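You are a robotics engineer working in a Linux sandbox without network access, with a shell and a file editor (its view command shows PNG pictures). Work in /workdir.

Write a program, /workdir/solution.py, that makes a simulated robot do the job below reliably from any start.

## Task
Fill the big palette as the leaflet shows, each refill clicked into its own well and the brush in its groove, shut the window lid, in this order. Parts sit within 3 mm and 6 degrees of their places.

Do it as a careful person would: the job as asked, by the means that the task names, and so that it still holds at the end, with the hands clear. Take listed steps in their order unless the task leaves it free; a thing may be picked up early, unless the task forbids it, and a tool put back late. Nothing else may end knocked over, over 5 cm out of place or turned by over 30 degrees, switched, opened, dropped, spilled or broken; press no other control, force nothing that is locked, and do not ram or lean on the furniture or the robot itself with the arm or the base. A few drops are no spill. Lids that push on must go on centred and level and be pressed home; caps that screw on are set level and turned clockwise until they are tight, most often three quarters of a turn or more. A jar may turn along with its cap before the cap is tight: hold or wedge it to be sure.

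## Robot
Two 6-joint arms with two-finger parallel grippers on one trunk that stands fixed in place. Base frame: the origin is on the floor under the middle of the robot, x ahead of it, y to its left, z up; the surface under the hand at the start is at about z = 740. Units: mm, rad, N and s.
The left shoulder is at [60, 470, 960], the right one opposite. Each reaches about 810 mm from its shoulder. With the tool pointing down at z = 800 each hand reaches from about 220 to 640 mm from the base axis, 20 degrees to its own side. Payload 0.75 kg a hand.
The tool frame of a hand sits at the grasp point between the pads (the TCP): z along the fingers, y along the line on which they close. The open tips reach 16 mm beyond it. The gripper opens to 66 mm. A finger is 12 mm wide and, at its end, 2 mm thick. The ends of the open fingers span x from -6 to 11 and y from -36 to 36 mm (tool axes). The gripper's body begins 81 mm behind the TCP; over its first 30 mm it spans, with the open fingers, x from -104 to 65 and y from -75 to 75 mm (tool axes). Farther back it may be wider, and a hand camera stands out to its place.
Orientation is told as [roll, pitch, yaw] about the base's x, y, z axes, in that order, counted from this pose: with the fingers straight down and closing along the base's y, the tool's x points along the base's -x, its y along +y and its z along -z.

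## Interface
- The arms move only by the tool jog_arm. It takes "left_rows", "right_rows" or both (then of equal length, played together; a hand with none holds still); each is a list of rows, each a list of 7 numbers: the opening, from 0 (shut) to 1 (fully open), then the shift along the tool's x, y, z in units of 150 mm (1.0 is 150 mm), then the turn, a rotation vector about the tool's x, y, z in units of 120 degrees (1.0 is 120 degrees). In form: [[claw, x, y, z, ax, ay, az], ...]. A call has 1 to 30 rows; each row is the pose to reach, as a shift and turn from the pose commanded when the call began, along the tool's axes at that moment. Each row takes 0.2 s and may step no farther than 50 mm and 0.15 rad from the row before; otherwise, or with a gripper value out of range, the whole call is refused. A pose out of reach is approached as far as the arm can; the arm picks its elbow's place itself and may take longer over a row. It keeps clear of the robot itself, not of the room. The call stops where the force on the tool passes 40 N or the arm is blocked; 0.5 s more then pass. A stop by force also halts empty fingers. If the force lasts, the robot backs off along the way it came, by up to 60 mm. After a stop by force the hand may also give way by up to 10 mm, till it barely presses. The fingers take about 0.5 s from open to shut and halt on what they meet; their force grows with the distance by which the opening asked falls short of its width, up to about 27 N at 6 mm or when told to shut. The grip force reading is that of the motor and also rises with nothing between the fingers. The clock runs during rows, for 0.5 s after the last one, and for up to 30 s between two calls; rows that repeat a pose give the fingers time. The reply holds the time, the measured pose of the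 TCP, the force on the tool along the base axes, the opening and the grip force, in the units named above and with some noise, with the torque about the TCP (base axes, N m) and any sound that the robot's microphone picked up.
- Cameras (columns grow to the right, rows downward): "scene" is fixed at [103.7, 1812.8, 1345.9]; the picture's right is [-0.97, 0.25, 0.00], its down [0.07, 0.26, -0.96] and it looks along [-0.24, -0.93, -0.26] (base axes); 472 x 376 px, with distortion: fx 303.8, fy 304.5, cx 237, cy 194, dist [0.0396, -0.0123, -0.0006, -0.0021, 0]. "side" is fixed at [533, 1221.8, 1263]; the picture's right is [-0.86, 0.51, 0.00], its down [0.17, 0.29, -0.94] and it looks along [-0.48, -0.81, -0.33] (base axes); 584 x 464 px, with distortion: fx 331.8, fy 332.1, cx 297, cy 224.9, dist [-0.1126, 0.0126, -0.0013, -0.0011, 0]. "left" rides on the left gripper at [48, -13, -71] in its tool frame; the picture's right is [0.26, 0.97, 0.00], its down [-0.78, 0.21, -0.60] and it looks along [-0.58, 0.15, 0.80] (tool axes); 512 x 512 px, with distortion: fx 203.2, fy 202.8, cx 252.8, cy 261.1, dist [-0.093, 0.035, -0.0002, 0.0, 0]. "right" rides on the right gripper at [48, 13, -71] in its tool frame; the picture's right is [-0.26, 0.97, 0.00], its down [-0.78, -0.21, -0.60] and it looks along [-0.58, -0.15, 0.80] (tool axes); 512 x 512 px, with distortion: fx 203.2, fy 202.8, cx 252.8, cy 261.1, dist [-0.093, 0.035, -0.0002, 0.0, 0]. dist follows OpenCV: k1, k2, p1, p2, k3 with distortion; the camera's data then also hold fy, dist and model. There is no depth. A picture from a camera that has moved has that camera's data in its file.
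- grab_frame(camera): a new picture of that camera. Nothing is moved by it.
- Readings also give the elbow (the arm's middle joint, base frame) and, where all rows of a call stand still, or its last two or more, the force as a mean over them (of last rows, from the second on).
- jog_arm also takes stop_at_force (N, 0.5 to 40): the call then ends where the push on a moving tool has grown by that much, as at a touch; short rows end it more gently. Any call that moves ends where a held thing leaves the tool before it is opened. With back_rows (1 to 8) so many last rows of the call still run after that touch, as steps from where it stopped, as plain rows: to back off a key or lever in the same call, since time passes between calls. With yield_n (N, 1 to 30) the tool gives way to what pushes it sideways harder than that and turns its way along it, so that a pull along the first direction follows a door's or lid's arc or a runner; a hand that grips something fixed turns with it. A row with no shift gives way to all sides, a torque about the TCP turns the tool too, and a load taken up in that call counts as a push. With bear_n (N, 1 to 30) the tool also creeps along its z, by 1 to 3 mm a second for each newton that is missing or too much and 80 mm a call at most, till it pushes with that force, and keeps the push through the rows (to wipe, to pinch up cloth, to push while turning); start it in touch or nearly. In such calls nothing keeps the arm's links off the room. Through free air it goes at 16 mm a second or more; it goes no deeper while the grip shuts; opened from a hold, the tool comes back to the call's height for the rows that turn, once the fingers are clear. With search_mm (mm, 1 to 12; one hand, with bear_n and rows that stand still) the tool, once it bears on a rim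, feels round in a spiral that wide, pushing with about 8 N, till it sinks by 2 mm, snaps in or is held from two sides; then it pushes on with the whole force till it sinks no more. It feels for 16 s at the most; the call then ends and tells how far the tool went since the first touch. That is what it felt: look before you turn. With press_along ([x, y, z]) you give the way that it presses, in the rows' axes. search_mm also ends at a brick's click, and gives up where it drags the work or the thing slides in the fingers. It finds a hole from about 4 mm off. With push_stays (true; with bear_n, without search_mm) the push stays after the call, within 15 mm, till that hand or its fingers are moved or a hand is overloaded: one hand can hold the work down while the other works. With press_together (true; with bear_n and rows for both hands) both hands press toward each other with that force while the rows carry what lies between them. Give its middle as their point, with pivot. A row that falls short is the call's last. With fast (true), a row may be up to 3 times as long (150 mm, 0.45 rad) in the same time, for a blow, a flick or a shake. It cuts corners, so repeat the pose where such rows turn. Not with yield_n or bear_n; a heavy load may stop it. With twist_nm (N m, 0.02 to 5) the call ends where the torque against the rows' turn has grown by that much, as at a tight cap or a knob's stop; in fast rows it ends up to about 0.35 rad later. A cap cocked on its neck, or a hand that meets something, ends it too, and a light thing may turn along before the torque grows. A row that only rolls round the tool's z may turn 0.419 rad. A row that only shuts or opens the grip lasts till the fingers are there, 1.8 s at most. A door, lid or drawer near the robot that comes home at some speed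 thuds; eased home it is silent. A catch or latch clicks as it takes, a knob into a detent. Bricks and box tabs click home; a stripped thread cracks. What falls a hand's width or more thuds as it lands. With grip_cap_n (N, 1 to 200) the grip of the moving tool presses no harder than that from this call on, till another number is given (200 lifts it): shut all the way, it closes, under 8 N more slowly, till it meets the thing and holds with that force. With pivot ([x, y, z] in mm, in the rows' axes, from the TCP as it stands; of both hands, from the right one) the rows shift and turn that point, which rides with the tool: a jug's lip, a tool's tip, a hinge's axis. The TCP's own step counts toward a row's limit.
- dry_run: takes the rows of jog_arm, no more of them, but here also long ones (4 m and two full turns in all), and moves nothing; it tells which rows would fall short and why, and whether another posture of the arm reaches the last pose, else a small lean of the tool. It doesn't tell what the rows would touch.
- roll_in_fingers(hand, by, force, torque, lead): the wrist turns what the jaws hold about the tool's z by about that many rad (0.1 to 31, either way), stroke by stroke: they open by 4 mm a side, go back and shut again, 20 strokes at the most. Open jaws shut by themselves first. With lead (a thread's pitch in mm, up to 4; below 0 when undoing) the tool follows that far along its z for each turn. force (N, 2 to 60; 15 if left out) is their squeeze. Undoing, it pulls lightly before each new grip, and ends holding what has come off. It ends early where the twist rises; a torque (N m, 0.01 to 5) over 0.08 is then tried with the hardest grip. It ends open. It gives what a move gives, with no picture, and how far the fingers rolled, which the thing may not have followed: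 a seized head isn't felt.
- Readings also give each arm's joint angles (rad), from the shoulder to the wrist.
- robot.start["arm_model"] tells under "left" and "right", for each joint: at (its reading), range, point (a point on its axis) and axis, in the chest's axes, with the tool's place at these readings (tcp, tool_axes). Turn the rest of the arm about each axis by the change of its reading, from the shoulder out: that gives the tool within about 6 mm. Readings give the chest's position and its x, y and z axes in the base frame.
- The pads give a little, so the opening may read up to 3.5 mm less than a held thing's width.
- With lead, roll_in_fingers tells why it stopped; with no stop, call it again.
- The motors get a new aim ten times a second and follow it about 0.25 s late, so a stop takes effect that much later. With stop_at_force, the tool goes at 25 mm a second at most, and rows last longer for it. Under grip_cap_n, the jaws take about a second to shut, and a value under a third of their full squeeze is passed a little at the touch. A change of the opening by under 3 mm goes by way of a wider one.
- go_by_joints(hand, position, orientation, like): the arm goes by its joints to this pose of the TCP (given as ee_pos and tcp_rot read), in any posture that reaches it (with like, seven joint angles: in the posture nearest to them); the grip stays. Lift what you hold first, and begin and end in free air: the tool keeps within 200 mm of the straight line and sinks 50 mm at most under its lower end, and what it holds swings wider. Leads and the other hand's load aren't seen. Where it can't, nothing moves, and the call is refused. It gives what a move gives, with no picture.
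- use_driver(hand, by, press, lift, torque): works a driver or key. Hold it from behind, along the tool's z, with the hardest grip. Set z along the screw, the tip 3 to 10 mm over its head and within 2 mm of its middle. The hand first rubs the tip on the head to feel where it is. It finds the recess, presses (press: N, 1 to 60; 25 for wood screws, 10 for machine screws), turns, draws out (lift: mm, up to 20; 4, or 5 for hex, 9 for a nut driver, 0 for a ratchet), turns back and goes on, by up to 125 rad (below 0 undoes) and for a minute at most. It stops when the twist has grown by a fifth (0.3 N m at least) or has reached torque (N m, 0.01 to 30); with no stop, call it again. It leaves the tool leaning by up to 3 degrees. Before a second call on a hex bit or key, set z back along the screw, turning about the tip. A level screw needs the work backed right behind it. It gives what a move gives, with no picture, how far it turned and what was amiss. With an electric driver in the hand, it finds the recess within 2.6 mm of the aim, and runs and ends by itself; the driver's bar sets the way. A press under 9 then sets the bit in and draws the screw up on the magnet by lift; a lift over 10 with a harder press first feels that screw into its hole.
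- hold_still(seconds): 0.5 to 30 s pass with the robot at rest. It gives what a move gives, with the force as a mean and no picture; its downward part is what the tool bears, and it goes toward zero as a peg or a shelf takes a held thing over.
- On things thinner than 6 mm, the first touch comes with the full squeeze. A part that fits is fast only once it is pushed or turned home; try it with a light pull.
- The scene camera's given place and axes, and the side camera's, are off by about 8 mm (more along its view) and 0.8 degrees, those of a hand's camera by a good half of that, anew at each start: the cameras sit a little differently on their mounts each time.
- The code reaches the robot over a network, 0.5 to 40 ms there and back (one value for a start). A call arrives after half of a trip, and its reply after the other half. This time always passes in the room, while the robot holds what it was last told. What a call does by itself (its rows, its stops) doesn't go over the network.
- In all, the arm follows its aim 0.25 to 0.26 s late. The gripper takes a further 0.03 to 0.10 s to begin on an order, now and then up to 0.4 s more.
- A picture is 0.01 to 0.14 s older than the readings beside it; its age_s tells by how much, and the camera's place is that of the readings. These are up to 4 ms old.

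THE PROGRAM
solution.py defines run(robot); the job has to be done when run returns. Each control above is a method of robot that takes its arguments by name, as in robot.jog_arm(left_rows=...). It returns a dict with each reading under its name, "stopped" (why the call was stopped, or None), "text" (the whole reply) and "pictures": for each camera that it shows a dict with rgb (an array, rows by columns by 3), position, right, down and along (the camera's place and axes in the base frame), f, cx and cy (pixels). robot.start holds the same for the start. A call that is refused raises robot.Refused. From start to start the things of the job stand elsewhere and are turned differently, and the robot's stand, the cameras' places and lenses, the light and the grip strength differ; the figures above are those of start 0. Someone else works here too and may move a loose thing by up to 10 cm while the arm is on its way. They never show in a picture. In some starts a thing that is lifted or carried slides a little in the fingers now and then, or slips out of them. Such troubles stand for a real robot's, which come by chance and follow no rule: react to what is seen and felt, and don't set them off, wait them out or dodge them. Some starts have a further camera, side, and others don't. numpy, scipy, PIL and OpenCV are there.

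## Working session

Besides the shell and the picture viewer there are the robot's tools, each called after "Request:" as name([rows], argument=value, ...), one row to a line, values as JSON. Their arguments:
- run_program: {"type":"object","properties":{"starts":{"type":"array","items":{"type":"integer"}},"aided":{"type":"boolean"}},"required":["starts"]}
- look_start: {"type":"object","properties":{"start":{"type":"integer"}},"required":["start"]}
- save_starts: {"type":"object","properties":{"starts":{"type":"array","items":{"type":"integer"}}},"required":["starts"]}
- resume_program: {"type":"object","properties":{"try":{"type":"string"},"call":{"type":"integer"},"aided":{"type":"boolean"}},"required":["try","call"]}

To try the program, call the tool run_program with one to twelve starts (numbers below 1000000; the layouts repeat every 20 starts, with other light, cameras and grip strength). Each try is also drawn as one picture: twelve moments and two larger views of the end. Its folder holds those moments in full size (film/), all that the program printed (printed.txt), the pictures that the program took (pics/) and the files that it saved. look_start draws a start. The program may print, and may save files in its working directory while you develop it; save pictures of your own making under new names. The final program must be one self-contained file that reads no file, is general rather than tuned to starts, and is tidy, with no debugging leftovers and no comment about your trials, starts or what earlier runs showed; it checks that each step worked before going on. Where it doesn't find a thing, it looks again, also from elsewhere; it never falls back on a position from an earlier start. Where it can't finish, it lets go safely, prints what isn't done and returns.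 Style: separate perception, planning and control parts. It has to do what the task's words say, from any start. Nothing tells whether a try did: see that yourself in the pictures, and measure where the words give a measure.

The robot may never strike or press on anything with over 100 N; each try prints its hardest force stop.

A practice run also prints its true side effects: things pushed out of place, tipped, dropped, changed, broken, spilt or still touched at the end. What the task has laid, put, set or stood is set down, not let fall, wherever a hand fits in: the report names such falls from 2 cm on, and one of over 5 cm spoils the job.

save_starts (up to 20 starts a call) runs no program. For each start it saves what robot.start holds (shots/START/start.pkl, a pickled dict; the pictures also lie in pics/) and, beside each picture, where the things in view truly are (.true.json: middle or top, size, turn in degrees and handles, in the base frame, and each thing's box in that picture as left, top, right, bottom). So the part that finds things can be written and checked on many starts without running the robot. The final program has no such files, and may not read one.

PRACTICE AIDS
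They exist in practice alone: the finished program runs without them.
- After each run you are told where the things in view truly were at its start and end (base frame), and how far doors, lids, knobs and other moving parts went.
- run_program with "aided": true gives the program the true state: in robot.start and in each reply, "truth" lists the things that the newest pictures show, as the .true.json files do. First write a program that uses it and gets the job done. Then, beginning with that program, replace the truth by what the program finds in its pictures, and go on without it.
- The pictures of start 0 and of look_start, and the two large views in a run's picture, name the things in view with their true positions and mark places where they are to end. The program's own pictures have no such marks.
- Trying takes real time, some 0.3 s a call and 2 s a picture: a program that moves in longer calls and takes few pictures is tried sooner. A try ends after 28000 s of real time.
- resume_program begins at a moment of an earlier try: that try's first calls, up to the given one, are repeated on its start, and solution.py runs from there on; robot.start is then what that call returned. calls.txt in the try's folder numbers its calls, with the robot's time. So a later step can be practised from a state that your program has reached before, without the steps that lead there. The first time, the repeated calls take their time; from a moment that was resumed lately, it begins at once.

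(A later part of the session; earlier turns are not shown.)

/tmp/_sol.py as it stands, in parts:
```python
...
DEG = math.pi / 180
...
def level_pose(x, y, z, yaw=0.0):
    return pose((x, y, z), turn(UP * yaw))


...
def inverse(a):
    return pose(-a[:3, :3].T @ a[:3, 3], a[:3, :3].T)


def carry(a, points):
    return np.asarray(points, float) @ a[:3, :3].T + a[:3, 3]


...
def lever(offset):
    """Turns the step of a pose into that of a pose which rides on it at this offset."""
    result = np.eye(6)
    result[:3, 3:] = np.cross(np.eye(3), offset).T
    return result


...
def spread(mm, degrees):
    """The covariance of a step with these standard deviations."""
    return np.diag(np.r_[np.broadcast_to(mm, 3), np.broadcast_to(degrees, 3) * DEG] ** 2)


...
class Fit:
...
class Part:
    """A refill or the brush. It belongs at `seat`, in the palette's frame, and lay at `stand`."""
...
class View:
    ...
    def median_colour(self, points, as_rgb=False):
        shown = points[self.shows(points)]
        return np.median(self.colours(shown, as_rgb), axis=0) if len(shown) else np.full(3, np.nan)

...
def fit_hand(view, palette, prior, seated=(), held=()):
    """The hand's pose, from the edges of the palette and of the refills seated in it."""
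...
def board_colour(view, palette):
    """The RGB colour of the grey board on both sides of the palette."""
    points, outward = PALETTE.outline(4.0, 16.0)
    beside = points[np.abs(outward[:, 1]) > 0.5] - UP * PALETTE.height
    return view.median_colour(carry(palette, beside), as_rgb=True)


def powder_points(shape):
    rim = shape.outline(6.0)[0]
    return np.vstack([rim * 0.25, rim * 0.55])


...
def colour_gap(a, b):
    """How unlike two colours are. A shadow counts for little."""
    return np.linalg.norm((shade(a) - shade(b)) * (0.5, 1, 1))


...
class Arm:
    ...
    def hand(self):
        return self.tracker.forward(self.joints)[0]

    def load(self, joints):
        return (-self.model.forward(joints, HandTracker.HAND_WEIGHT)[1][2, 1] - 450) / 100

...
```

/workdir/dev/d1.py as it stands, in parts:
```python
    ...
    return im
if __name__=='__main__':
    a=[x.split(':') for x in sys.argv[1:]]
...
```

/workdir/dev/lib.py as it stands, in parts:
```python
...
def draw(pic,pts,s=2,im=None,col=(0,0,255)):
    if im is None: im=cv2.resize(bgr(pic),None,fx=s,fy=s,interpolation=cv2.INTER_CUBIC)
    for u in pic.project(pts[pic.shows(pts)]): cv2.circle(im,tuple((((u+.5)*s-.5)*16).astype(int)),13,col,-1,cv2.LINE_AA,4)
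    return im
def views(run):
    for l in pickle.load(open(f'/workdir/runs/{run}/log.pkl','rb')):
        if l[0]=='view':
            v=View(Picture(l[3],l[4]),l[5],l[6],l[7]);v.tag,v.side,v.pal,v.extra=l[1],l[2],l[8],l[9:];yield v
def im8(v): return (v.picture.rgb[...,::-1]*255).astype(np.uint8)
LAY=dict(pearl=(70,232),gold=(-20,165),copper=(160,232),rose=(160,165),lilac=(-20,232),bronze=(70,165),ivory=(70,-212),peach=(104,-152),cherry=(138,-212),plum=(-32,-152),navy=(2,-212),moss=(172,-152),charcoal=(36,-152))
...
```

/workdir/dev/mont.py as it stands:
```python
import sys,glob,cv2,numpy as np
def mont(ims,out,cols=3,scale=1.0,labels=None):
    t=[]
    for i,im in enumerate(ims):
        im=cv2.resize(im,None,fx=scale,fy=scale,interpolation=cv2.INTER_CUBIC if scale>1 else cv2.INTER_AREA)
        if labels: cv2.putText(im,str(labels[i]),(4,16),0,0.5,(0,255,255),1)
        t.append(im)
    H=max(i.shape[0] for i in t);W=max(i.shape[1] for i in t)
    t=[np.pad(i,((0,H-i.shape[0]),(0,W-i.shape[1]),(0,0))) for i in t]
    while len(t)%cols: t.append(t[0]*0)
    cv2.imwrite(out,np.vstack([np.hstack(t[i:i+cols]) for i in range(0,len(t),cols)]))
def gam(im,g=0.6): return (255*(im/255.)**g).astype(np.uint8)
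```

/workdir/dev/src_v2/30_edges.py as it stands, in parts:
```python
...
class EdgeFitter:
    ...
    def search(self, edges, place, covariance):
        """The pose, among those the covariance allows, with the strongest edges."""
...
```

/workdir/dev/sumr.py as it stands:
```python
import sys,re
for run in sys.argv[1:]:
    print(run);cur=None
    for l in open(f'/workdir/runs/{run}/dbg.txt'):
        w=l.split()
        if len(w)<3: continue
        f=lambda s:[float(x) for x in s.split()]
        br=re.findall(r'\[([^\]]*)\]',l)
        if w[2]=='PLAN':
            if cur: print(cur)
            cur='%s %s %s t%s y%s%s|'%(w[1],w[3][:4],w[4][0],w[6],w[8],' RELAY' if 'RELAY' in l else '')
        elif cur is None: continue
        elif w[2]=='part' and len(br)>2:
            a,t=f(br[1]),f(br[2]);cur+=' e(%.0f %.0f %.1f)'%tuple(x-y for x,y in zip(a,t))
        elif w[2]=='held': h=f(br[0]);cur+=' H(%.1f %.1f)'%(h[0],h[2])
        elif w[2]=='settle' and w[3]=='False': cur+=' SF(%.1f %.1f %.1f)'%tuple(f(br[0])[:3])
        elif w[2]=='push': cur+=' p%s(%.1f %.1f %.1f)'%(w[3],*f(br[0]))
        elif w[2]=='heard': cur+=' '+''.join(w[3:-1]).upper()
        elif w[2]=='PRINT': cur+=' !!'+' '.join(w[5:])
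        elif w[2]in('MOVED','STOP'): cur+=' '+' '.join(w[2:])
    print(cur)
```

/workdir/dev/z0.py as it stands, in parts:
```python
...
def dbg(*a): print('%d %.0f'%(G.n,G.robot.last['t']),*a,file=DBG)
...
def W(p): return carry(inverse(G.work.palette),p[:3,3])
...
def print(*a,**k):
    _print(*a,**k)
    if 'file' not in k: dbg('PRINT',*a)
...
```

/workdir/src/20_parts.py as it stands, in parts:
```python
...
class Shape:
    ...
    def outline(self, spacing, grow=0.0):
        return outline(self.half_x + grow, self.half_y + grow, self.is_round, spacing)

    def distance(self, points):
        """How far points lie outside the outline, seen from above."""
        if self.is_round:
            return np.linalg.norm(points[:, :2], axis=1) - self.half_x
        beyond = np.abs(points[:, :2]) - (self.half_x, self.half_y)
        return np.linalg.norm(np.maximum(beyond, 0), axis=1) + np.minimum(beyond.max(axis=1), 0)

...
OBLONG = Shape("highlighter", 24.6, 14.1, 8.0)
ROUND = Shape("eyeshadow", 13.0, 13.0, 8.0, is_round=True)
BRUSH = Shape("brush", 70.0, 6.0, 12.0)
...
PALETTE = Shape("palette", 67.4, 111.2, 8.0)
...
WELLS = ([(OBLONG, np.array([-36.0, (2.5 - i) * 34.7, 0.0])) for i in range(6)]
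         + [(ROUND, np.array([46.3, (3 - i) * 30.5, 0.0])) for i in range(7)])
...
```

Request:
run_program(starts=[0,1,5,7,8,17], aided=true)

```text
start 0: the program ran to its end; ended at 749 s after 525 calls; force stops 0; side effects: none; picture: runs/021_start0/film.png
truly, at the start (base frame, mm): pink eye brush middle [375.0, -330.0, 761.0], turned 0.0 degrees; pearl highlighter refill middle [375.0, 172.0, 759.0], turned -90.0 degrees; gold highlighter refill middle [285.0, 105.0, 759.0], turned -90.0 degrees; copper highlighter refill middle [465.0, 172.0, 759.0], turned -90.0 degrees; rose highlighter refill middle [465.0, 105.0, 759.0], turned -90.0 degrees; lilac highlighter refill middle [285.0, 172.0, 759.0], turned -90.0 degrees; bronze highlighter refill middle [375.0, 105.0, 759.0], turned -90.0 degrees; ivory eyeshadow refill middle [375.0, -272.0, 759.0], turned 90.0 degrees; peach eyeshadow refill middle [409.0, -212.0, 759.0], turned 90.0 degrees; cherry eyeshadow refill middle [443.0, -272.0, 759.0], turned 90.0 degrees; plum eyeshadow refill middle [273.0, -212.0, 759.0], turned 90.0 degrees; navy eyeshadow refill middle [307.0, -272.0, 759.0], turned 90.0 degrees; moss eyeshadow refill middle [477.0, -212.0, 759.0], turned 90.0 degrees; charcoal eyeshadow refill middle [341.0, -212.0, 759.0], turned 90.0 degrees; window lid middle [445.0, -60.0, 750.0], turned to 180.0 degrees (shut 0.0, open 180.0); big refill palette middle [307.0, -60.0, 754.0], turned -90.0 degrees
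truly, at the end (base frame, mm): pink eye brush middle [313.0, -61.0, 758.0], turned -90.0 degrees; pearl highlighter refill middle [267.0, 28.0, 758.0], turned -91.0 degrees; gold highlighter refill middle [267.0, -7.0, 758.0], turned -91.0 degrees; copper highlighter refill middle [267.0, -41.0, 758.0], turned -91.0 degrees; rose highlighter refill middle [266.0, -76.0, 758.0], turned -91.0 degrees; lilac highlighter refill middle [266.0, -111.0, 758.0], turned -91.0 degrees; bronze highlighter refill middle [265.0, -146.0, 758.0], turned -91.0 degrees; ivory eyeshadow refill middle [350.0, 32.0, 758.0], turned 93.0 degrees; peach eyeshadow refill middle [350.0, 2.0, 758.0], turned 82.0 degrees; cherry eyeshadow refill middle [349.0, -29.0, 758.0], turned 107.0 degrees; plum eyeshadow refill middle [349.0, -60.0, 758.0], turned 78.0 degrees; moss eyeshadow refill middle [348.0, -121.0, 758.0], turned 80.0 degrees; charcoal eyeshadow refill middle [348.0, -151.0, 758.0], turned 78.0 degrees; window lid middle [302.0, -59.0, 766.0], turned to -0.0 degrees (shut 0.0, open 180.0); white wash cloth middle [505.0, -492.0, 759.0]; white tray middle [325.0, -712.0, 757.0], turned -90.0 degrees
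truly, parts that move: window lid turns from 0 (shut) to 180 (open) degrees: 180 at the start, -0 to 180 on the way, -0 at the end
Looking again: the lid does not stand.
Looking again: the lid does not stand.
Looking again: the lid does not stand.
Looking again: the lid does not stand.
Not done: the lid would not shut. Parts not in place: 0. The lid is not shut.
calls 525 sim 748.6 real 874 cpu 59 {'grab_frame': 90, 'jog_arm': 719} []

start 1: the program ran to its end; ended at 693 s after 481 calls; force stops 0; side effects: none; picture: runs/021_start1/film.png
truly, at the start (base frame, mm): pink eye brush middle [375.0, -380.0, 761.0], turned 0.0 degrees; pearl highlighter refill middle [375.0, 122.0, 759.0], turned -90.0 degrees; gold highlighter refill middle [285.0, 55.0, 759.0], turned -90.0 degrees; copper highlighter refill middle [465.0, 122.0, 759.0], turned -90.0 degrees; rose highlighter refill middle [465.0, 55.0, 759.0], turned -90.0 degrees; lilac highlighter refill middle [285.0, 122.0, 759.0], turned -90.0 degrees; bronze highlighter refill middle [375.0, 55.0, 759.0], turned -90.0 degrees; ivory eyeshadow refill middle [375.0, -322.0, 759.0], turned 90.0 degrees; peach eyeshadow refill middle [409.0, -262.0, 759.0], turned 90.0 degrees; cherry eyeshadow refill middle [443.0, -322.0, 759.0], turned 90.0 degrees; plum eyeshadow refill middle [273.0, -262.0, 759.0], turned 90.0 degrees; navy eyeshadow refill middle [307.0, -322.0, 759.0], turned 90.0 degrees; moss eyeshadow refill middle [477.0, -262.0, 759.0], turned 90.0 degrees; charcoal eyeshadow refill middle [341.0, -262.0, 759.0], turned 90.0 degrees; window lid middle [445.0, -110.0, 750.0], turned to 180.0 degrees (shut 0.0, open 180.0); big refill palette middle [307.0, -110.0, 754.0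], turned -90.0 degrees
truly, at the end (base frame, mm): pink eye brush middle [316.0, -112.0, 758.0], turned -90.0 degrees; pearl highlighter refill middle [269.0, -25.0, 758.0], turned -90.0 degrees; gold highlighter refill middle [269.0, -59.0, 758.0], turned -90.0 degrees; copper highlighter refill middle [269.0, -94.0, 758.0], turned -90.0 degrees; rose highlighter refill middle [269.0, -129.0, 758.0], turned -90.0 degrees; lilac highlighter refill middle [269.0, -164.0, 758.0], turned -90.0 degrees; bronze highlighter refill middle [269.0, -199.0, 758.0], turned -90.0 degrees; plum eyeshadow refill middle [352.0, -112.0, 758.0], turned 78.0 degrees; navy eyeshadow refill middle [352.0, -142.0, 758.0], turned 77.0 degrees; moss eyeshadow refill middle [352.0, -173.0, 758.0], turned 106.0 degrees; charcoal eyeshadow refill middle [352.0, -203.0, 758.0], turned 79.0 degrees; window lid middle [305.0, -112.0, 766.0], turned to -0.0 degrees (shut 0.0, open 180.0); white wash cloth middle [505.0, -542.0, 759.0]; white tray middle [325.0, -762.0, 757.0], turned -90.0 degrees
truly, parts that move: window lid turns from 0 (shut) to 180 (open) degrees: 180 at the start, -0 to 180 on the way, -0 at the end
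Looking again: the lid does not stand.
Looking again: the lid does not stand.
Looking again: the lid does not stand.
Looking again: the lid does not stand.
Not done: the lid would not shut. Parts not in place: 0. The lid is not shut.
calls 481 sim 693.1 real 864 cpu 52 {'grab_frame': 76, 'jog_arm': 728} []

start 5: the program ran to its end; ended at 615 s after 461 calls; force stops 0; side effects: none; picture: runs/021_start5/film.png
truly, at the start (base frame, mm): pink eye brush middle [425.0, -330.0, 761.0], turned 0.0 degrees; pearl highlighter refill middle [425.0, 172.0, 759.0], turned -90.0 degrees; gold highlighter refill middle [335.0, 105.0, 759.0], turned -90.0 degrees; copper highlighter refill middle [515.0, 172.0, 759.0], turned -90.0 degrees; rose highlighter refill middle [515.0, 105.0, 759.0], turned -90.0 degrees; lilac highlighter refill middle [335.0, 172.0, 759.0], turned -90.0 degrees; bronze highlighter refill middle [425.0, 105.0, 759.0], turned -90.0 degrees; ivory eyeshadow refill middle [425.0, -272.0, 759.0], turned 90.0 degrees; peach eyeshadow refill middle [459.0, -212.0, 759.0], turned 90.0 degrees; cherry eyeshadow refill middle [493.0, -272.0, 759.0], turned 90.0 degrees; plum eyeshadow refill middle [323.0, -212.0, 759.0], turned 90.0 degrees; navy eyeshadow refill middle [357.0, -272.0, 759.0], turned 90.0 degrees; moss eyeshadow refill middle [527.0, -212.0, 759.0], turned 90.0 degrees; charcoal eyeshadow refill middle [391.0, -212.0, 759.0], turned 90.0 degrees; window lid middle [495.0, -60.0, 750.0], turned to 180.0 degrees (shut 0.0, open 180.0); big refill palette middle [357.0, -60.0, 754.0], turned -90.0 degrees
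truly, at the end (base frame, mm): pink eye brush middle [425.0, -330.0, 761.0], turned 0.0 degrees; pearl highlighter refill middle [318.0, 28.0, 758.0], turned -90.0 degrees; gold highlighter refill middle [318.0, -7.0, 758.0], turned -90.0 degrees; copper highlighter refill middle [318.0, -41.0, 758.0], turned -90.0 degrees; rose highlighter refill middle [318.0, -76.0, 758.0], turned -90.0 degrees; lilac highlighter refill middle [318.0, -111.0, 758.0], turned -90.0 degrees; bronze highlighter refill middle [318.0, -146.0, 758.0], turned -90.0 degrees; ivory eyeshadow refill middle [401.0, 33.0, 758.0], turned 109.0 degrees; peach eyeshadow refill middle [401.0, 2.0, 758.0], turned 83.0 degrees; cherry eyeshadow refill middle [401.0, -28.0, 758.0], turned 109.0 degrees; plum eyeshadow refill middle [400.0, -59.0, 758.0], turned 79.0 degrees; navy eyeshadow refill middle [400.0, -89.0, 758.0], turned 79.0 degrees; moss eyeshadow refill middle [400.0, -120.0, 758.0], turned 111.0 degrees; charcoal eyeshadow refill middle [400.0, -151.0, 758.0], turned 87.0 degrees; window lid middle [494.0, -59.0, 750.0], turned to 180.0 degrees (shut 0.0, open 180.0); white wash cloth middle [555.0, -492.0, 759.0]
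truly, parts that move: window lid turns from 0 (shut) to 180 (open) degrees: 180 at the start, 180 to 180 on the way, 180 at the end
Not done: not all parts stay in their places. Parts not in place: 2. The lid is not shut.
calls 461 sim 614.9 real 784 cpu 50 {'grab_frame': 76, 'jog_arm': 654} []

start 7: the program ran to its end; ended at 763 s after 485 calls; force stops 0; side effects: none; picture: runs/021_start7/film.png
truly, at the start (base frame, mm): pink eye brush middle [425.0, -430.0, 761.0], turned 0.0 degrees; pearl highlighter refill middle [425.0, 72.0, 759.0], turned -90.0 degrees; gold highlighter refill middle [335.0, 5.0, 759.0], turned -90.0 degrees; copper highlighter refill middle [515.0, 72.0, 759.0], turned -90.0 degrees; rose highlighter refill middle [515.0, 5.0, 759.0], turned -90.0 degrees; lilac highlighter refill middle [335.0, 72.0, 759.0], turned -90.0 degrees; bronze highlighter refill middle [425.0, 5.0, 759.0], turned -90.0 degrees; ivory eyeshadow refill middle [425.0, -372.0, 759.0], turned 90.0 degrees; peach eyeshadow refill middle [459.0, -312.0, 759.0], turned 90.0 degrees; cherry eyeshadow refill middle [493.0, -372.0, 759.0], turned 90.0 degrees; plum eyeshadow refill middle [323.0, -312.0, 759.0], turned 90.0 degrees; navy eyeshadow refill middle [357.0, -372.0, 759.0], turned 90.0 degrees; moss eyeshadow refill middle [527.0, -312.0, 759.0], turned 90.0 degrees; charcoal eyeshadow refill middle [391.0, -312.0, 759.0], turned 90.0 degrees; window lid middle [495.0, -160.0, 750.0], turned to 180.0 degrees (shut 0.0, open 180.0); big refill palette middle [357.0, -160.0, 754.0], turned -90.0 degrees
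truly, at the end (base frame, mm): pink eye brush middle [366.0, -162.0, 758.0], turned -89.0 degrees; pearl highlighter refill middle [318.0, -75.0, 758.0], turned -90.0 degrees; gold highlighter refill middle [318.0, -110.0, 758.0], turned -90.0 degrees; copper highlighter refill middle [318.0, -145.0, 758.0], turned -90.0 degrees; rose highlighter refill middle [318.0, -180.0, 758.0], turned -90.0 degrees; lilac highlighter refill middle [319.0, -215.0, 758.0], turned -90.0 degrees; bronze highlighter refill middle [319.0, -249.0, 758.0], turned -90.0 degrees; ivory eyeshadow refill middle [401.0, -70.0, 758.0], turned 93.0 degrees; peach eyeshadow refill middle [401.0, -101.0, 758.0], turned 78.0 degrees; cherry eyeshadow refill middle [401.0, -131.0, 758.0], turned 79.0 degrees; plum eyeshadow refill middle [401.0, -162.0, 758.0], turned 79.0 degrees; navy eyeshadow refill middle [401.0, -193.0, 758.0], turned 98.0 degrees; moss eyeshadow refill middle [401.0, -223.0, 758.0], turned 107.0 degrees; charcoal eyeshadow refill middle [401.0, -254.0, 758.0], turned 83.0 degrees; window lid middle [354.0, -162.0, 766.0], turned to -0.0 degrees (shut 0.0, open 180.0); white wash cloth middle [555.0, -592.0, 759.0]
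truly, parts that move: window lid turns from 0 (shut) to 180 (open) degrees: 180 at the start, -0 to 180 on the way, -0 at the end
Looking again: the lid does not stand.
Looking again: the lid does not stand.
Looking again: the lid does not stand.
Looking again: the lid does not stand.
Not done: the lid would not shut. Parts not in place: 0. The lid is not shut.
calls 485 sim 762.7 real 920 cpu 52 {'grab_frame': 86, 'jog_arm': 774} []

start 8: the program ran to its end; ended at 142 s after 61 calls; force stops 0; side effects: none; picture: runs/021_start8/film.png
truly, at the start (base frame, mm): pink eye brush middle [375.0, -430.0, 761.0], turned 0.0 degrees; pearl highlighter refill middle [375.0, 72.0, 759.0], turned -90.0 degrees; gold highlighter refill middle [285.0, 5.0, 759.0], turned -90.0 degrees; copper highlighter refill middle [465.0, 72.0, 759.0], turned -90.0 degrees; rose highlighter refill middle [465.0, 5.0, 759.0], turned -90.0 degrees; lilac highlighter refill middle [285.0, 72.0, 759.0], turned -90.0 degrees; bronze highlighter refill middle [375.0, 5.0, 759.0], turned -90.0 degrees; ivory eyeshadow refill middle [375.0, -372.0, 759.0], turned 90.0 degrees; peach eyeshadow refill middle [409.0, -312.0, 759.0], turned 90.0 degrees; cherry eyeshadow refill middle [443.0, -372.0, 759.0], turned 90.0 degrees; plum eyeshadow refill middle [273.0, -312.0, 759.0], turned 90.0 degrees; navy eyeshadow refill middle [307.0, -372.0, 759.0], turned 90.0 degrees; moss eyeshadow refill middle [477.0, -312.0, 759.0], turned 90.0 degrees; charcoal eyeshadow refill middle [341.0, -312.0, 759.0], turned 90.0 degrees; window lid middle [445.0, -160.0, 750.0], turned to 180.0 degrees (shut 0.0, open 180.0); big refill palette middle [307.0, -160.0, 754.0],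 turned -90.0 degrees
truly, at the end (base frame, mm): pink eye brush middle [375.0, -430.0, 761.0], turned 0.0 degrees; pearl highlighter refill middle [374.0, 73.0, 759.0], turned -90.0 degrees; gold highlighter refill middle [285.0, 5.0, 759.0], turned -90.0 degrees; copper highlighter refill middle [465.0, 72.0, 759.0], turned -90.0 degrees; rose highlighter refill middle [465.0, 5.0, 759.0], turned -90.0 degrees; lilac highlighter refill middle [285.0, 72.0, 759.0], turned -90.0 degrees; bronze highlighter refill middle [375.0, 5.0, 759.0], turned -90.0 degrees; ivory eyeshadow refill middle [375.0, -372.0, 759.0], turned 90.0 degrees; peach eyeshadow refill middle [409.0, -312.0, 759.0], turned 90.0 degrees; cherry eyeshadow refill middle [443.0, -372.0, 759.0], turned 90.0 degrees; plum eyeshadow refill middle [273.0, -312.0, 759.0], turned 90.0 degrees; navy eyeshadow refill middle [307.0, -372.0, 759.0], turned 90.0 degrees; moss eyeshadow refill middle [477.0, -312.0, 759.0], turned 90.0 degrees; charcoal eyeshadow refill middle [341.0, -312.0, 759.0], turned 90.0 degrees; window lid middle [445.0, -160.0, 750.0], turned to 180.0 degrees (shut 0.0, open 180.0); white wash cloth middle [505.0, -592.0, 759.0]
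truly, parts that move: window lid turns from 0 (shut) to 180 (open) degrees: 180 at the start, 180 to 180 on the way, 180 at the end
Looking again: the palette is not where it was.
Looking again: the highlighter is not where it should be.
Looking again: the highlighter is not where it should be.
Looking again: the highlighter is not where it should be.
Looking again: the highlighter is not where it should be.
Looking again: the highlighter is not where it should be.
Looking again: the highlighter is not where it should be.
Not done: one highlighter would not go into its place. Parts not in place: 14. The lid is not shut.
calls 61 sim 142.2 real 167 cpu 34 {'grab_frame': 30, 'jog_arm': 98} []

start 17: the program ran to its end; ended at 794 s after 540 calls; force stops 0; side effects: none; picture: runs/021_start17/film.png
truly, at the start (base frame, mm): pink eye brush middle [475.0, -380.0, 761.0], turned 0.0 degrees; pearl highlighter refill middle [475.0, 122.0, 759.0], turned -90.0 degrees; gold highlighter refill middle [385.0, 55.0, 759.0], turned -90.0 degrees; copper highlighter refill middle [565.0, 122.0, 759.0], turned -90.0 degrees; rose highlighter refill middle [565.0, 55.0, 759.0], turned -90.0 degrees; lilac highlighter refill middle [385.0, 122.0, 759.0], turned -90.0 degrees; bronze highlighter refill middle [475.0, 55.0, 759.0], turned -90.0 degrees; ivory eyeshadow refill middle [475.0, -322.0, 759.0], turned 90.0 degrees; peach eyeshadow refill middle [509.0, -262.0, 759.0], turned 90.0 degrees; cherry eyeshadow refill middle [543.0, -322.0, 759.0], turned 90.0 degrees; plum eyeshadow refill middle [373.0, -262.0, 759.0], turned 90.0 degrees; navy eyeshadow refill middle [407.0, -322.0, 759.0], turned 90.0 degrees; moss eyeshadow refill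 middle [577.0, -262.0, 759.0], turned 90.0 degrees; charcoal eyeshadow refill middle [441.0, -262.0, 759.0], turned 90.0 degrees; window lid middle [545.0, -110.0, 750.0], turned to 180.0 degrees (shut 0.0, open 180.0); big refill palette middle [407.0, -110.0, 754.0], turned -90.0 degrees
truly, at the end (base frame, mm): pink eye brush middle [413.0, -114.0, 758.0], turned -89.0 degrees; pearl highlighter refill middle [366.0, -27.0, 758.0], turned -90.0 degrees; gold highlighter refill middle [366.0, -62.0, 758.0], turned -90.0 degrees; copper highlighter refill middle [366.0, -97.0, 758.0], turned -89.0 degrees; rose highlighter refill middle [367.0, -131.0, 758.0], turned -89.0 degrees; lilac highlighter refill middle [367.0, -166.0, 758.0], turned -89.0 degrees; bronze highlighter refill middle [367.0, -201.0, 758.0], turned -89.0 degrees; ivory eyeshadow refill middle [448.0, -21.0, 758.0], turned 107.0 degrees; peach eyeshadow refill middle [448.0, -52.0, 758.0], turned 84.0 degrees; cherry eyeshadow refill middle [449.0, -83.0, 758.0], turned 115.0 degrees; plum eyeshadow refill middle [449.0, -113.0, 758.0], turned 98.0 degrees; navy eyeshadow refill middle [449.0, -144.0, 758.0], turned 78.0 degrees; moss eyeshadow refill middle [449.0, -174.0, 758.0], turned 108.0 degrees; charcoal eyeshadow refill middle [450.0, -205.0, 758.0], turned 80.0 degrees; window lid middle [402.0, -114.0, 766.0], turned to -0.0 degrees (shut 0.0, open 180.0); white wash cloth middle [605.0, -542.0, 759.0]
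truly, parts that move: window lid turns from 0 (shut) to 180 (open) degrees: 180 at the start, -0 to 180 on the way, -0 at the end
Looking again: the lid does not stand.
Looking again: the lid does not stand.
Looking again: the lid does not stand.
Looking again: the lid does not stand.
Not done: the lid would not shut. Parts not in place: 0. The lid is not shut.
calls 540 sim 794.0 real 927 cpu 66 {'grab_frame': 94, 'jog_arm': 761} []
```

```bash
cd /workdir && python dev/sumr.py 021_start0 021_start1 021_start7 021_start17 | grep 'brus' | cut -c1-200; grep 'lies.*False' runs/021_start*/dbg.txt; grep -h 'heard click' runs/021_start*/dbg.txt | wc -l; grep -v found runs/021_start8/dbg.txt | head -34 | cut -c1-180; grep -n 'look#' runs/021_start0/dbg.txt | tail -9 | head -3;  grep 'look#' runs/021_start5/dbg.txt | tail -8
```

```text
528 brus r t-5 y2| e(2 0 -1.2) e(-0 -0 -0.5) H(-10.0 -9.6) p2(-0.1 -1.4 1.6) p2(-0.3 -1.9 -0.0) p3(-0.1 -1.6 -0.1) p4(-0.1 -1.5 -0.2) e(-0 1 -0.1)
516 brus r t-5 y2| e(-1 -0 -1.6) e(-0 -0 -1.0) H(-7.2 -9.1) SF(1.1 -0.4 0.6) p2(1.2 -0.9 0.8) p2(-0.2 -0.4 0.6) e(0 2 0.1) CLICK !!the lid does not stand. !!the lid does not stand. !!the lid does not 
587 brus r t-5 y2| e(-2 -2 -0.6) e(-0 -1 0.0) H(-7.2 -9.8) p2(0.4 -0.8 1.4) p2(0.2 -1.1 1.5) p3(0.5 -1.0 1.4) p4(0.4 -1.0 1.4) e(-0 -0 1.3) CLICK !!the lid does not stand. !!the lid does not stand. !!
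618 brus r t-10 y2| e(2 -1 -0.6) e(-0 -2 0.1) H(-7.0 -9.1) p2(0.6 -2.4 0.2) p2(0.8 -2.3 0.2) p3(0.9 -2.3 0.1) p4(0.9 -2.3 0.1) e(-0 1 0.8) CLICK !!the lid does not stand. !!the lid does not stand. !!t
runs/021_start0/dbg.txt:381 489   lies copper False 58 58 [-0.1  0.1 -0.1  0.  -0.1  0.8]
runs/021_start0/dbg.txt:434 559   lies ivory False 13 30 [ 0.5 -0.  -0.  -0.1  0.1  0. ]
runs/021_start17/dbg.txt:417 556   lies copper False 58 58 [-0.1  0.1  0.   0.  -0.1 -0.1]
runs/021_start17/dbg.txt:417 556   lies ivory False 12 30 [0.9 0.7 0.2 0.  0.  0. ]
runs/021_start5/dbg.txt:373 495   lies copper False 58 58 [-0.1  0.2  0.1  0.1  0.  -0. ]
runs/021_start5/dbg.txt:373 495   lies charcoal False 15 30 [ 0.3  0.3 -0.1  0.1  0.1 -0. ]
runs/021_start5/dbg.txt:429 570   lies charcoal False 15 30 [-0.   0.3 -0.1  0.1  0.1 -0. ]
runs/021_start5/dbg.txt:459 609   lies copper False 58 58 [-0.1  0.1  0.   0.1  0.  -0.1]
4
1 0 sight#0 left True (array([ 298.4, -139.6,    0. ]), 2.0) [1.13, 1.19, 1.31]
2 0 sight#1 right True (array([ 298.4, -139.6,    0. ]), 2.0) [1.4, 1.49, 1.63]
5 15  look#2 look_over r [  26.8 -198.   140.8] 257 263 [ 1.5  0.7  1.9 -0.2  0.1 -0. ] [307.0, -160.0, 754.0]
7 19  look#3 look_over r [ 135.4 -198.9  139.5] 23 23 [-0.1  1.4  0.2  0.   0.   0. ] [307.0, -160.0, 754.0]
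9 23  look#4 look_over r [ 66.2 -80.2 140.1] 401 404 [-0.7 -0.1 -0.2 -0.1  0.   0. ] [307.0, -160.0, 754.0]
13 33  look#5 look_over l [ 25.5 196.4 140.7] 189 266 [ 0.2  4.6 -1.2 -0.4  0.1  0.3] [307.0, -160.0, 754.0]
13 33 PLAN pearl left tilt -20 yaw 92 cost 2.4 
15 39  look#6 take l [ 68.8 234.6  28.7] 31 31 [-1.2  4.4 -1.5  0.6 -0.1  0.1] [307.0, -160.0, 754.0]
15 39   part 60 60 [-3.1  0.5  1.4 -1.3  0.9  0.1] at [ 69.3 234.5   8.4] T [ 70. 232.   7.] -90.0 0
20 45   settle True [-1.1  0.1  0.1  0.2  0.2 -0.3]
21 46   grip 0 48.3
29 57   settle True [ 0.3 -0.3 -0.5  0.2 -0.4  0.3]
31 59   push 2 [-1.6  0.8  0.2] F [0.2, -0.8, 2.0] T [ 69. 233.   7.] -90.0 0
33 61   grip 55.2 55.3
34 63 PRINT Looking again: the palette is not where it was.
38 73  look#7 look_over r [ 21.1  -1.6 110.2] 520 598 [-0.3 -0.2  0.4 -0.4 -0.2  0.1] [307.0, -160.0, 754.0]
38 73 PLAN pearl right tilt -4 yaw 92 cost 0.9 
40 80  look#8 take r [-31.5  49.7  28. ] 269 312 [-0.   0.5 -0.4 -0.4 -0.7 -0. ] [307.0, -160.0, 754.0]
40 80   part 43 55 [-5.7 -6.2  8.7  0.7  0.1  0.3] at [-41.4  44.3  15.7] T [ 69. 233.   7.] -90.0 0
40 80 PRINT Looking again: the highlighter is not where it should be.
42 85  look#9 look_over r [ 19.4  -0.9 109.8] 525 601 [-0.1  0.2  0.1 -0.2 -0.1  0. ] [307.0, -160.0, 754.0]
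42 85 PLAN pearl right tilt -4 yaw 92 cost 0.9 
44 91  look#10 take r [-33.2  48.   26.4] 269 313 [-0.2 -0.1  0.  -0.2 -0.2  0. ] [307.0, -160.0, 754.0]
44 91   part 42 54 [-5.7 -6.7  8.2  0.6  0.2  0.2] at [-41.5  44.1  15.2] T [ 69. 233.   7.] -90.0 0
44 91 PRINT Looking again: the highlighter is not where it should be.
46 96  look#11 look_over r [ 20.1  -0.9 110. ] 521 598 [ 0.1  0.2  0.1 -0.1 -0.1 -0. ] [307.0, -160.0, 754.0]
46 96 PLAN pearl right tilt -4 yaw 92 cost 0.9 
48 103  look#12 take r [-34.3  48.4  27.4] 272 316 [ 0.1 -0.  -0.2  0.  -0.1 -0. ] [307.0, -160.0, 754.0]
48 103   part 41 55 [-5.6 -6.6  8.3  0.6  0.3  0.2] at [-41.5  44.2  15.3] T [ 69. 233.   7.] -90.0 0
48 103 PRINT Looking again: the highlighter is not where it should be.
50 108  look#13 look_over r [ 19.6  -0.6 109.8] 525 601 [-0.1  0.1  0.1 -0.1 -0.   0. ] [307.0, -160.0, 754.0]
50 108 PLAN pearl right tilt -4 yaw 92 cost 0.9 
52 114  look#14 take r [-33.9  49.6  28.7] 278 315 [-0.1 -0.1 -0.1 -0.  -0.  -0.1] [307.0, -160.0, 754.0]
52 114   part 43 56 [-5.7 -6.6  8.6  0.6  0.2  0.3] at [-41.5  44.3  15.6] T [ 69. 233.   7.] -90.0 0
378:481 632  look#61 lower r [  70.7 -131.3  129.1] 355 477 [ 1.9  1.2 -0.2 -0.1 -0.   0.4] [304.0, -59.0, 754.0]
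387:490 659  look#62 look_over r [  9.1   2.1 180.2] 326 506 [-0.2  0.2  0.1 -0.  -0.   0.2] [304.0, -59.0, 754.0]
391:493 665  look#63 lower r [  67.5 -132.9  129.3] 397 479 [-0.3 -0.4 -0.  -0.  -0.1 -0.1] [304.0, -59.0, 754.0]
401 536  look#49 take r [ 45.1 -89.2  27. ] 241 279 [-0.2  0.1 -0.  -0.1 -0.1  0. ] [356.0, -59.0, 754.0]
414 550  look#50 bring r [ 46.4 -91.1  14.8] 180 190 [ 0.1  0.3 -0.1 -0.  -0.  -0. ] [356.0, -59.0, 754.0]
421 557  look#51 move_to r [ 46.6 -91.6  26.7] 240 247 [-0.2 -0.2  0.4 -0.   0.1 -0. ] [356.0, -59.0, 754.0]
429 570  look#52 look_over r [ 18.2  -3.7 108.7] 528 590 [ 0.3  0.5 -0.   0.1 -0.1  0.1] [356.0, -59.0, 754.0]
431 576  look#53 take r [ 46.1 -90.7  26.9] 255 277 [-0.2 -0.3  0.2 -0.1 -0.  -0. ] [356.0, -59.0, 754.0]
444 590  look#54 bring r [ 46.  -90.7  12.9] 177 188 [-0.2 -0.2 -0.1 -0.  -0.  -0. ] [356.0, -59.0, 754.0]
451 597  look#55 move_to r [ 46.3 -90.   25.1] 219 227 [-0.1 -0.5  0.3 -0.   0.  -0. ] [356.0, -59.0, 754.0]
459 609  look#56 look_over r [ 18.9  -4.5 108.4] 532 590 [ 0.2  0.4  0.2  0.1 -0.1  0. ] [356.0, -59.0, 754.0]
```

```bash
cd /workdir/dev && grep -h 'look#' ../runs/021_start5/dbg.txt | grep look_over | tail -3 | cut -c1-30; python - <<'E'
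from lib import *
def ov(v,s=1.5):
    im=cv2.resize(im8(v),None,fx=s,fy=s,interpolation=cv2.INTER_CUBIC)
    P=np.vstack([PALETTE.outline(4)[0]]+[m+sh.outline(4)[0] for sh,m in WELLS])
    return draw(v.picture,carry(inverse(v.camera),carry(v.pal,P)),s,im)
V=list(views('021_start8'));W=list(views('021_start0'));X=list(views('021_start5'))
mont([ov(V[5]),ov(V[7]),cv2.resize(im8(W[62]),None,fx=1.5,fy=1.5),cv2.resize(im8(X[56]),None,fx=1.5,fy=1.5)],'../v/a.png',2)
v=X[56]
for n,(sh,pl,col,seat,is_) in zip(LAY,v.extra[2]):
    shape={x.name:x for x in(OBLONG,ROUND,BRUSH)}[sh];seen=v.median_colour(carry(v.pal@seat,powder_points(shape)))
    print(n,col,seen,round(colour_gap(col,seen),2))
import glob;print(glob.glob('../runs/021_start8/pics/*')[:12])
E
```

```text
373 495  look#45 look_over r [
429 570  look#52 look_over r [
459 609  look#56 look_over r [
pearl [89.12 -0.76 -3.44] [100.   0.   0.] 0.04
gold [68.87 -0.94 45.93] [93.88 -8.83 54.09] 0.11
copper [58.69 28.22 41.41] [76.89 24.96 44.22] 0.14
rose [63.46 26.98 -3.49] [81.35 30.28 -6.53] 0.06
lilac [ 61.54  24.66 -38.51] [ 66.98  27.78 -42.33] 0.03
bronze [32.6  13.21 21.18] [40.53 16.39 25.23] 0.04
ivory [83.17 -3.25  7.95] [96.03 -3.44  8.27] 0.03
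peach [66.81 24.04 41.48] [74.96 25.51 44.78] 0.03
cherry [34.09 47.87 21.76] [40.23 51.97 22.24] 0.06
plum [ 35.61  31.79 -35.23] [ 29.03  31.1  -33.13] 0.1
navy [ 33.31  18.74 -48.16] [ 28.96  16.86 -43.84] 0.02
moss [ 41.59 -25.89  24.3 ] [ 40.63 -25.13  23.82] 0.01
charcoal [21.59  0.62 -5.17] [14.78  0.52 -4.01] 0.05
['../runs/021_start8/pics/056_right.png', '../runs/021_start8/pics/056_right.json', '../runs/021_start8/pics/047_right.json', '../runs/021_start8/pics/011_right.json', '../runs/021_start8/pics/062_right.png', '../runs/021_start8/pics/000_scene.png', '../runs/021_start8/pics/074_right.png', '../runs/021_start8/pics/000_left.json', '../runs/021_start8/pics/016_left.json', '../runs/021_start8/pics/000_left.png', '../runs/021_start8/pics/069_right.json', '../runs/021_start8/pics/000_scene.json']
```

View /workdir/v/a.png

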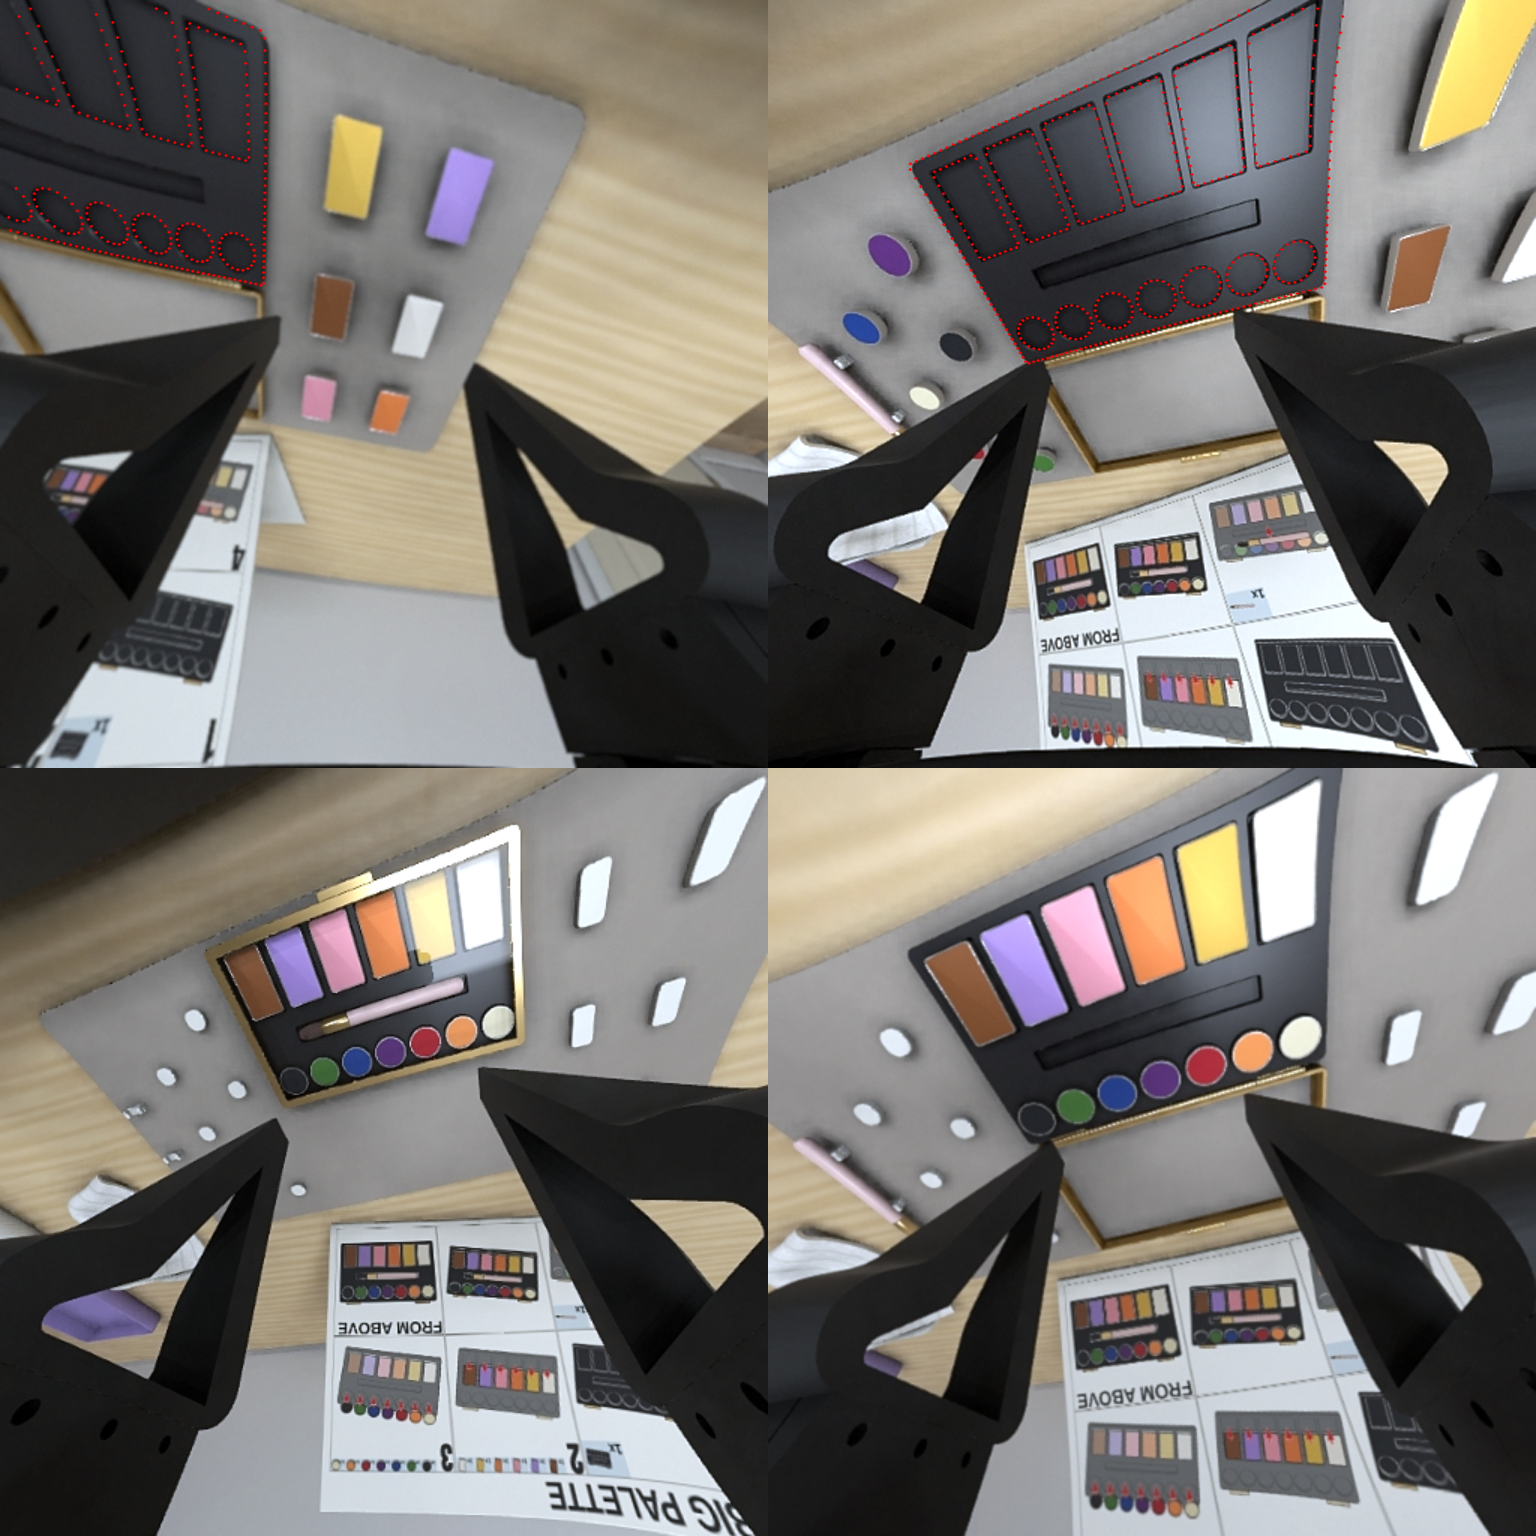

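```bash
cd /workdir && sed -n '/^def hollow_edges/,/^def refill_edges/p' src/30_edges.py; ls runs/021_start8/pics | grep left.png; cd dev; python - <<'E'
from lib import *
import glob
fs=sorted(glob.glob('../runs/021_start8/pics/*left.png'))
ims=[cv2.imread(f) for f in fs[-2:]]
mont([gam(i,0.7) for i in ims],'../v/a.png',2,1.5)
import collections
for r in (0,1,5,7,17):
    d=collections.defaultdict(list)
    for l in open(f'../runs/021_start{r}/dbg.txt'):
        if 'look#' in l:
            m=re.search(r'look#\d+ (\w+) (\w) \[.*?\] (\d+) (\d+)',l)
            if int(m[4])>60: d[m[1]+' '+m[2]].append(int(m[3])/int(m[4]))
    print(r,{k:round(min(v),2) for k,v in d.items()})
X=list(views('021_start5'));L=[l for l in pickle.load(open('../runs/021_start5/log.pkl','rb')) if l[0]=='view']
for i in (5,6,45,56): print(L[i][4],(L[i][3]['rgb']>=254).mean(),board_colour(X[i],X[i].pal))
E
```

```text
def hollow_edges(shape, middle, eye):
    """The dark stripe that the chamfer and the wall of a well make, seen from a point."""
    rim, outward = shape.outline(3.5, WELL_PLAY + WELL_CHAMFER)
    rim = rim + middle
    slant = ((rim - eye) * outward).sum(axis=1) / max(eye[2], 1.0)
    depth = np.where(slant > 0, WELL_DEPTH + 0.5, WELL_CHAMFER)
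    foot = rim - outward * WELL_CHAMFER - np.outer(depth, UP)
    stripes = Edges.level((rim + foot) / 2, outward, (0.5, 0, 0), (rim - foot) / 2)
    return stripes[(slant > -0.35) & (slant < 1.8)]


def palette_outline_edges(eye):
    """The palette's dark outline, but for the side with the hinge."""
    points, outward = PALETTE.outline(4.0)
    near = ((eye - points) * outward).sum(axis=1) > 0
    points = points - np.outer(near * PALETTE.height, UP)
    on_straight = np.abs(np.abs(points[:, :2]) - PALETTE_CORNERS[0, :2]).max(axis=1) > 6
    return Edges.level(points, outward, DARK_INSIDE)[on_straight & (outward[:, 0] < 0.5)]


def refill_edges(shape, colour, spacing=2.5):
000_left.png
001_left.png
016_left.png
019_left.png
031_left.png
0 {'look_over r': 0.63, 'look_over l': 0.76, 'take l': 0.55, 'bring l': 0.75, 'move_to l': 0.73, 'bring r': 0.74, 'move_to r': 0.74, 'take r': 0.67, 'stand_up r': 1.0, 'lower r': 0.74}
1 {'look_over r': 0.63, 'look_over l': 0.74, 'bring l': 0.69, 'move_to l': 0.73, 'take r': 0.52, 'bring r': 0.7, 'move_to r': 0.71, 'take l': 0.8, 'stand_up r': 0.96, 'lower r': 0.72}
5 {'look_over r': 0.88, 'look_over l': 0.75, 'bring l': 0.74, 'move_to l': 0.78, 'take l': 0.75, 'take r': 0.63, 'bring r': 0.79, 'move_to r': 0.7}
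7 {'look_over r': 0.63, 'bring l': 0.56, 'move_to l': 0.55, 'take r': 0.47, 'bring r': 0.75, 'move_to r': 0.74, 'stand_up r': 0.88, 'lower r': 0.77}
17 {'look_over r': 0.58, 'look_over l': 0.63, 'bring l': 0.59, 'move_to l': 0.64, 'take l': 0.71, 'take r': 0.72, 'bring r': 0.72, 'move_to r': 0.71, 'stand_up r': 0.94, 'lower r': 0.64}
[1.09 1.17 1.27] 0.0 [0.46 0.46 0.46]
[1.09 1.17 1.27] 0.0 [0.26 0.26 0.28]
[1.12 1.17 1.27] 0.010524749755859375 [0.64 0.63 0.63]
[1.12 1.17 1.27] 0.0031382242838541665 [0.61 0.6  0.61]
```

View /workdir/v/a.png

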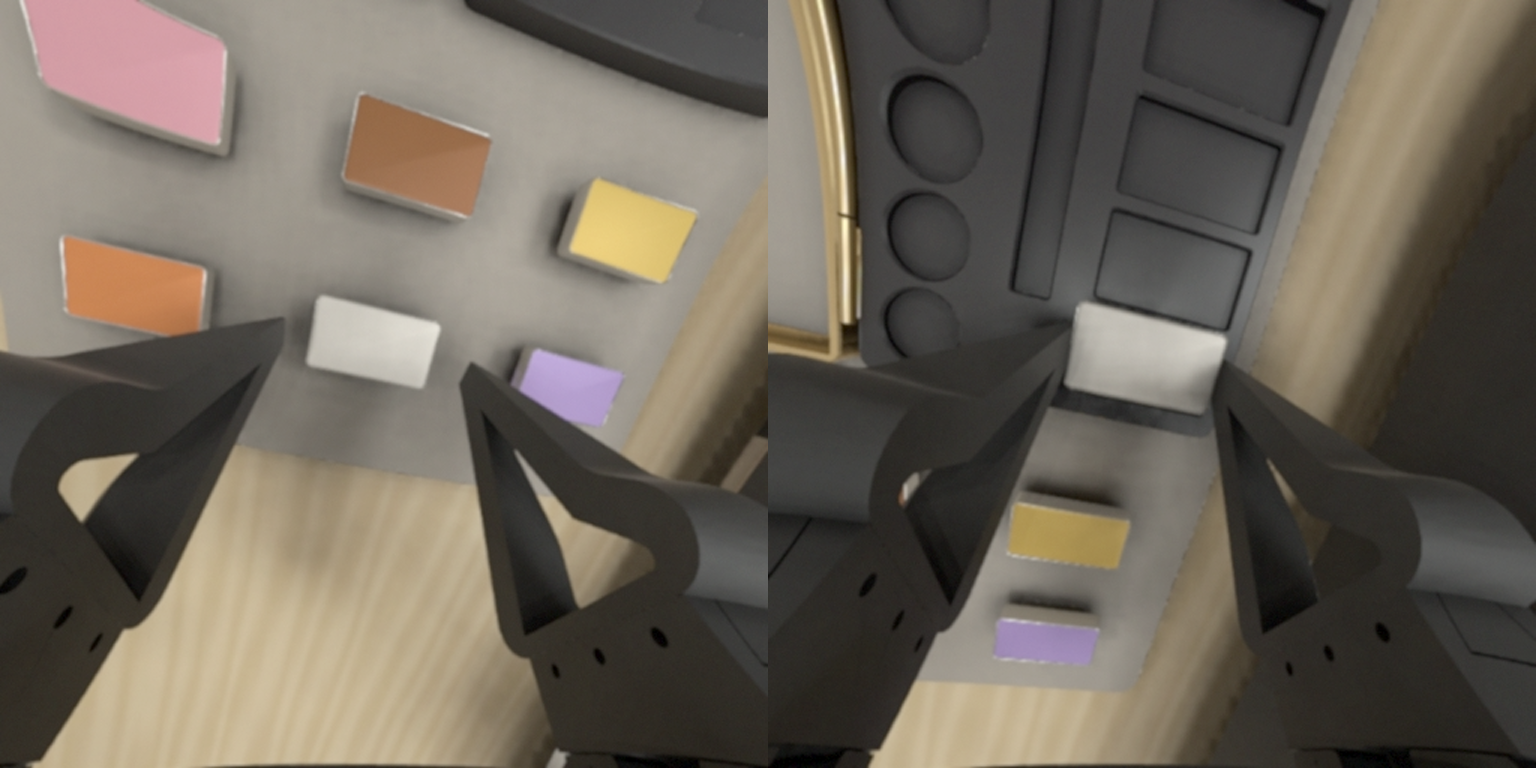

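```bash
cd /workdir/dev && cat > d2.py <<'E'
from lib import *
SH={x.name:x for x in(OBLONG,ROUND,BRUSH)}
def parts_of(v): return [Part(SH[s],pl,c,seat,None,i) for s,pl,c,seat,i in v.extra[2]]
if __name__=='__main__':
  rng=np.random.default_rng(1)
  Vs=[v for r in('021_start7','021_start17','021_start1') for v in views(r) if v.tag in('bring','move_to') and PALETTE.distance(carry(inverse(v.pal),v.hand[None,:3,3]))[0]<0]
  Vs=Vs[::2]
  old=_sol.hollow_edges
  for k,depth in((1,2.5),(1,4),(1.6,4),(2.5,4)):
    def he(shape,middle,eye):
        e=old(shape,middle,eye);e.tint=e.tint*k;return e
    _sol.hollow_edges=he
    if depth==4 and k==1: continue
    good=[];bad=[];bady=[]
    for v in Vs:
        P=parts_of(v);names=list(LAY)+['brush'];held=[P[names.index(v.extra[1])]]
        def share(pal,mm,deg):
            seated=[replace(p,place=pal@p.seat) for p in P if p.is_seated]
            A=lever(v.hand[:3,3]-pal[:3,3]);cov=A@spread((mm,mm,0),(0,0,deg))@A.T+spread(0.7,0.3)
            return fit_hand(v,pal,Fit(v.hand,cov),seated,held).share
        good.append(share(v.pal,1,.5))
        a=rng.uniform(0,6.28);r=rng.uniform(25,100)
        bad.append(share(v.pal@level_pose(r*math.cos(a),r*math.sin(a),0,rng.uniform(-15,15)*DEG),6,3))
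        bady.append(share(v.pal@level_pose(0,rng.uniform(25,100)*rng.choice((-1,1)),0),6,3))
    print(k,'good',np.percentile(good,(0,10,50)),'bad',np.percentile(bad,(50,90,100)),'y only',np.percentile(bady,(50,90,100)))
E
python d2.py
```

```text
Traceback (most recent call last):
  File "/workdir/dev/d2.py", line 8, in <module>
    old=_sol.hollow_edges
        ^^^^
NameError: name '_sol' is not defined
```

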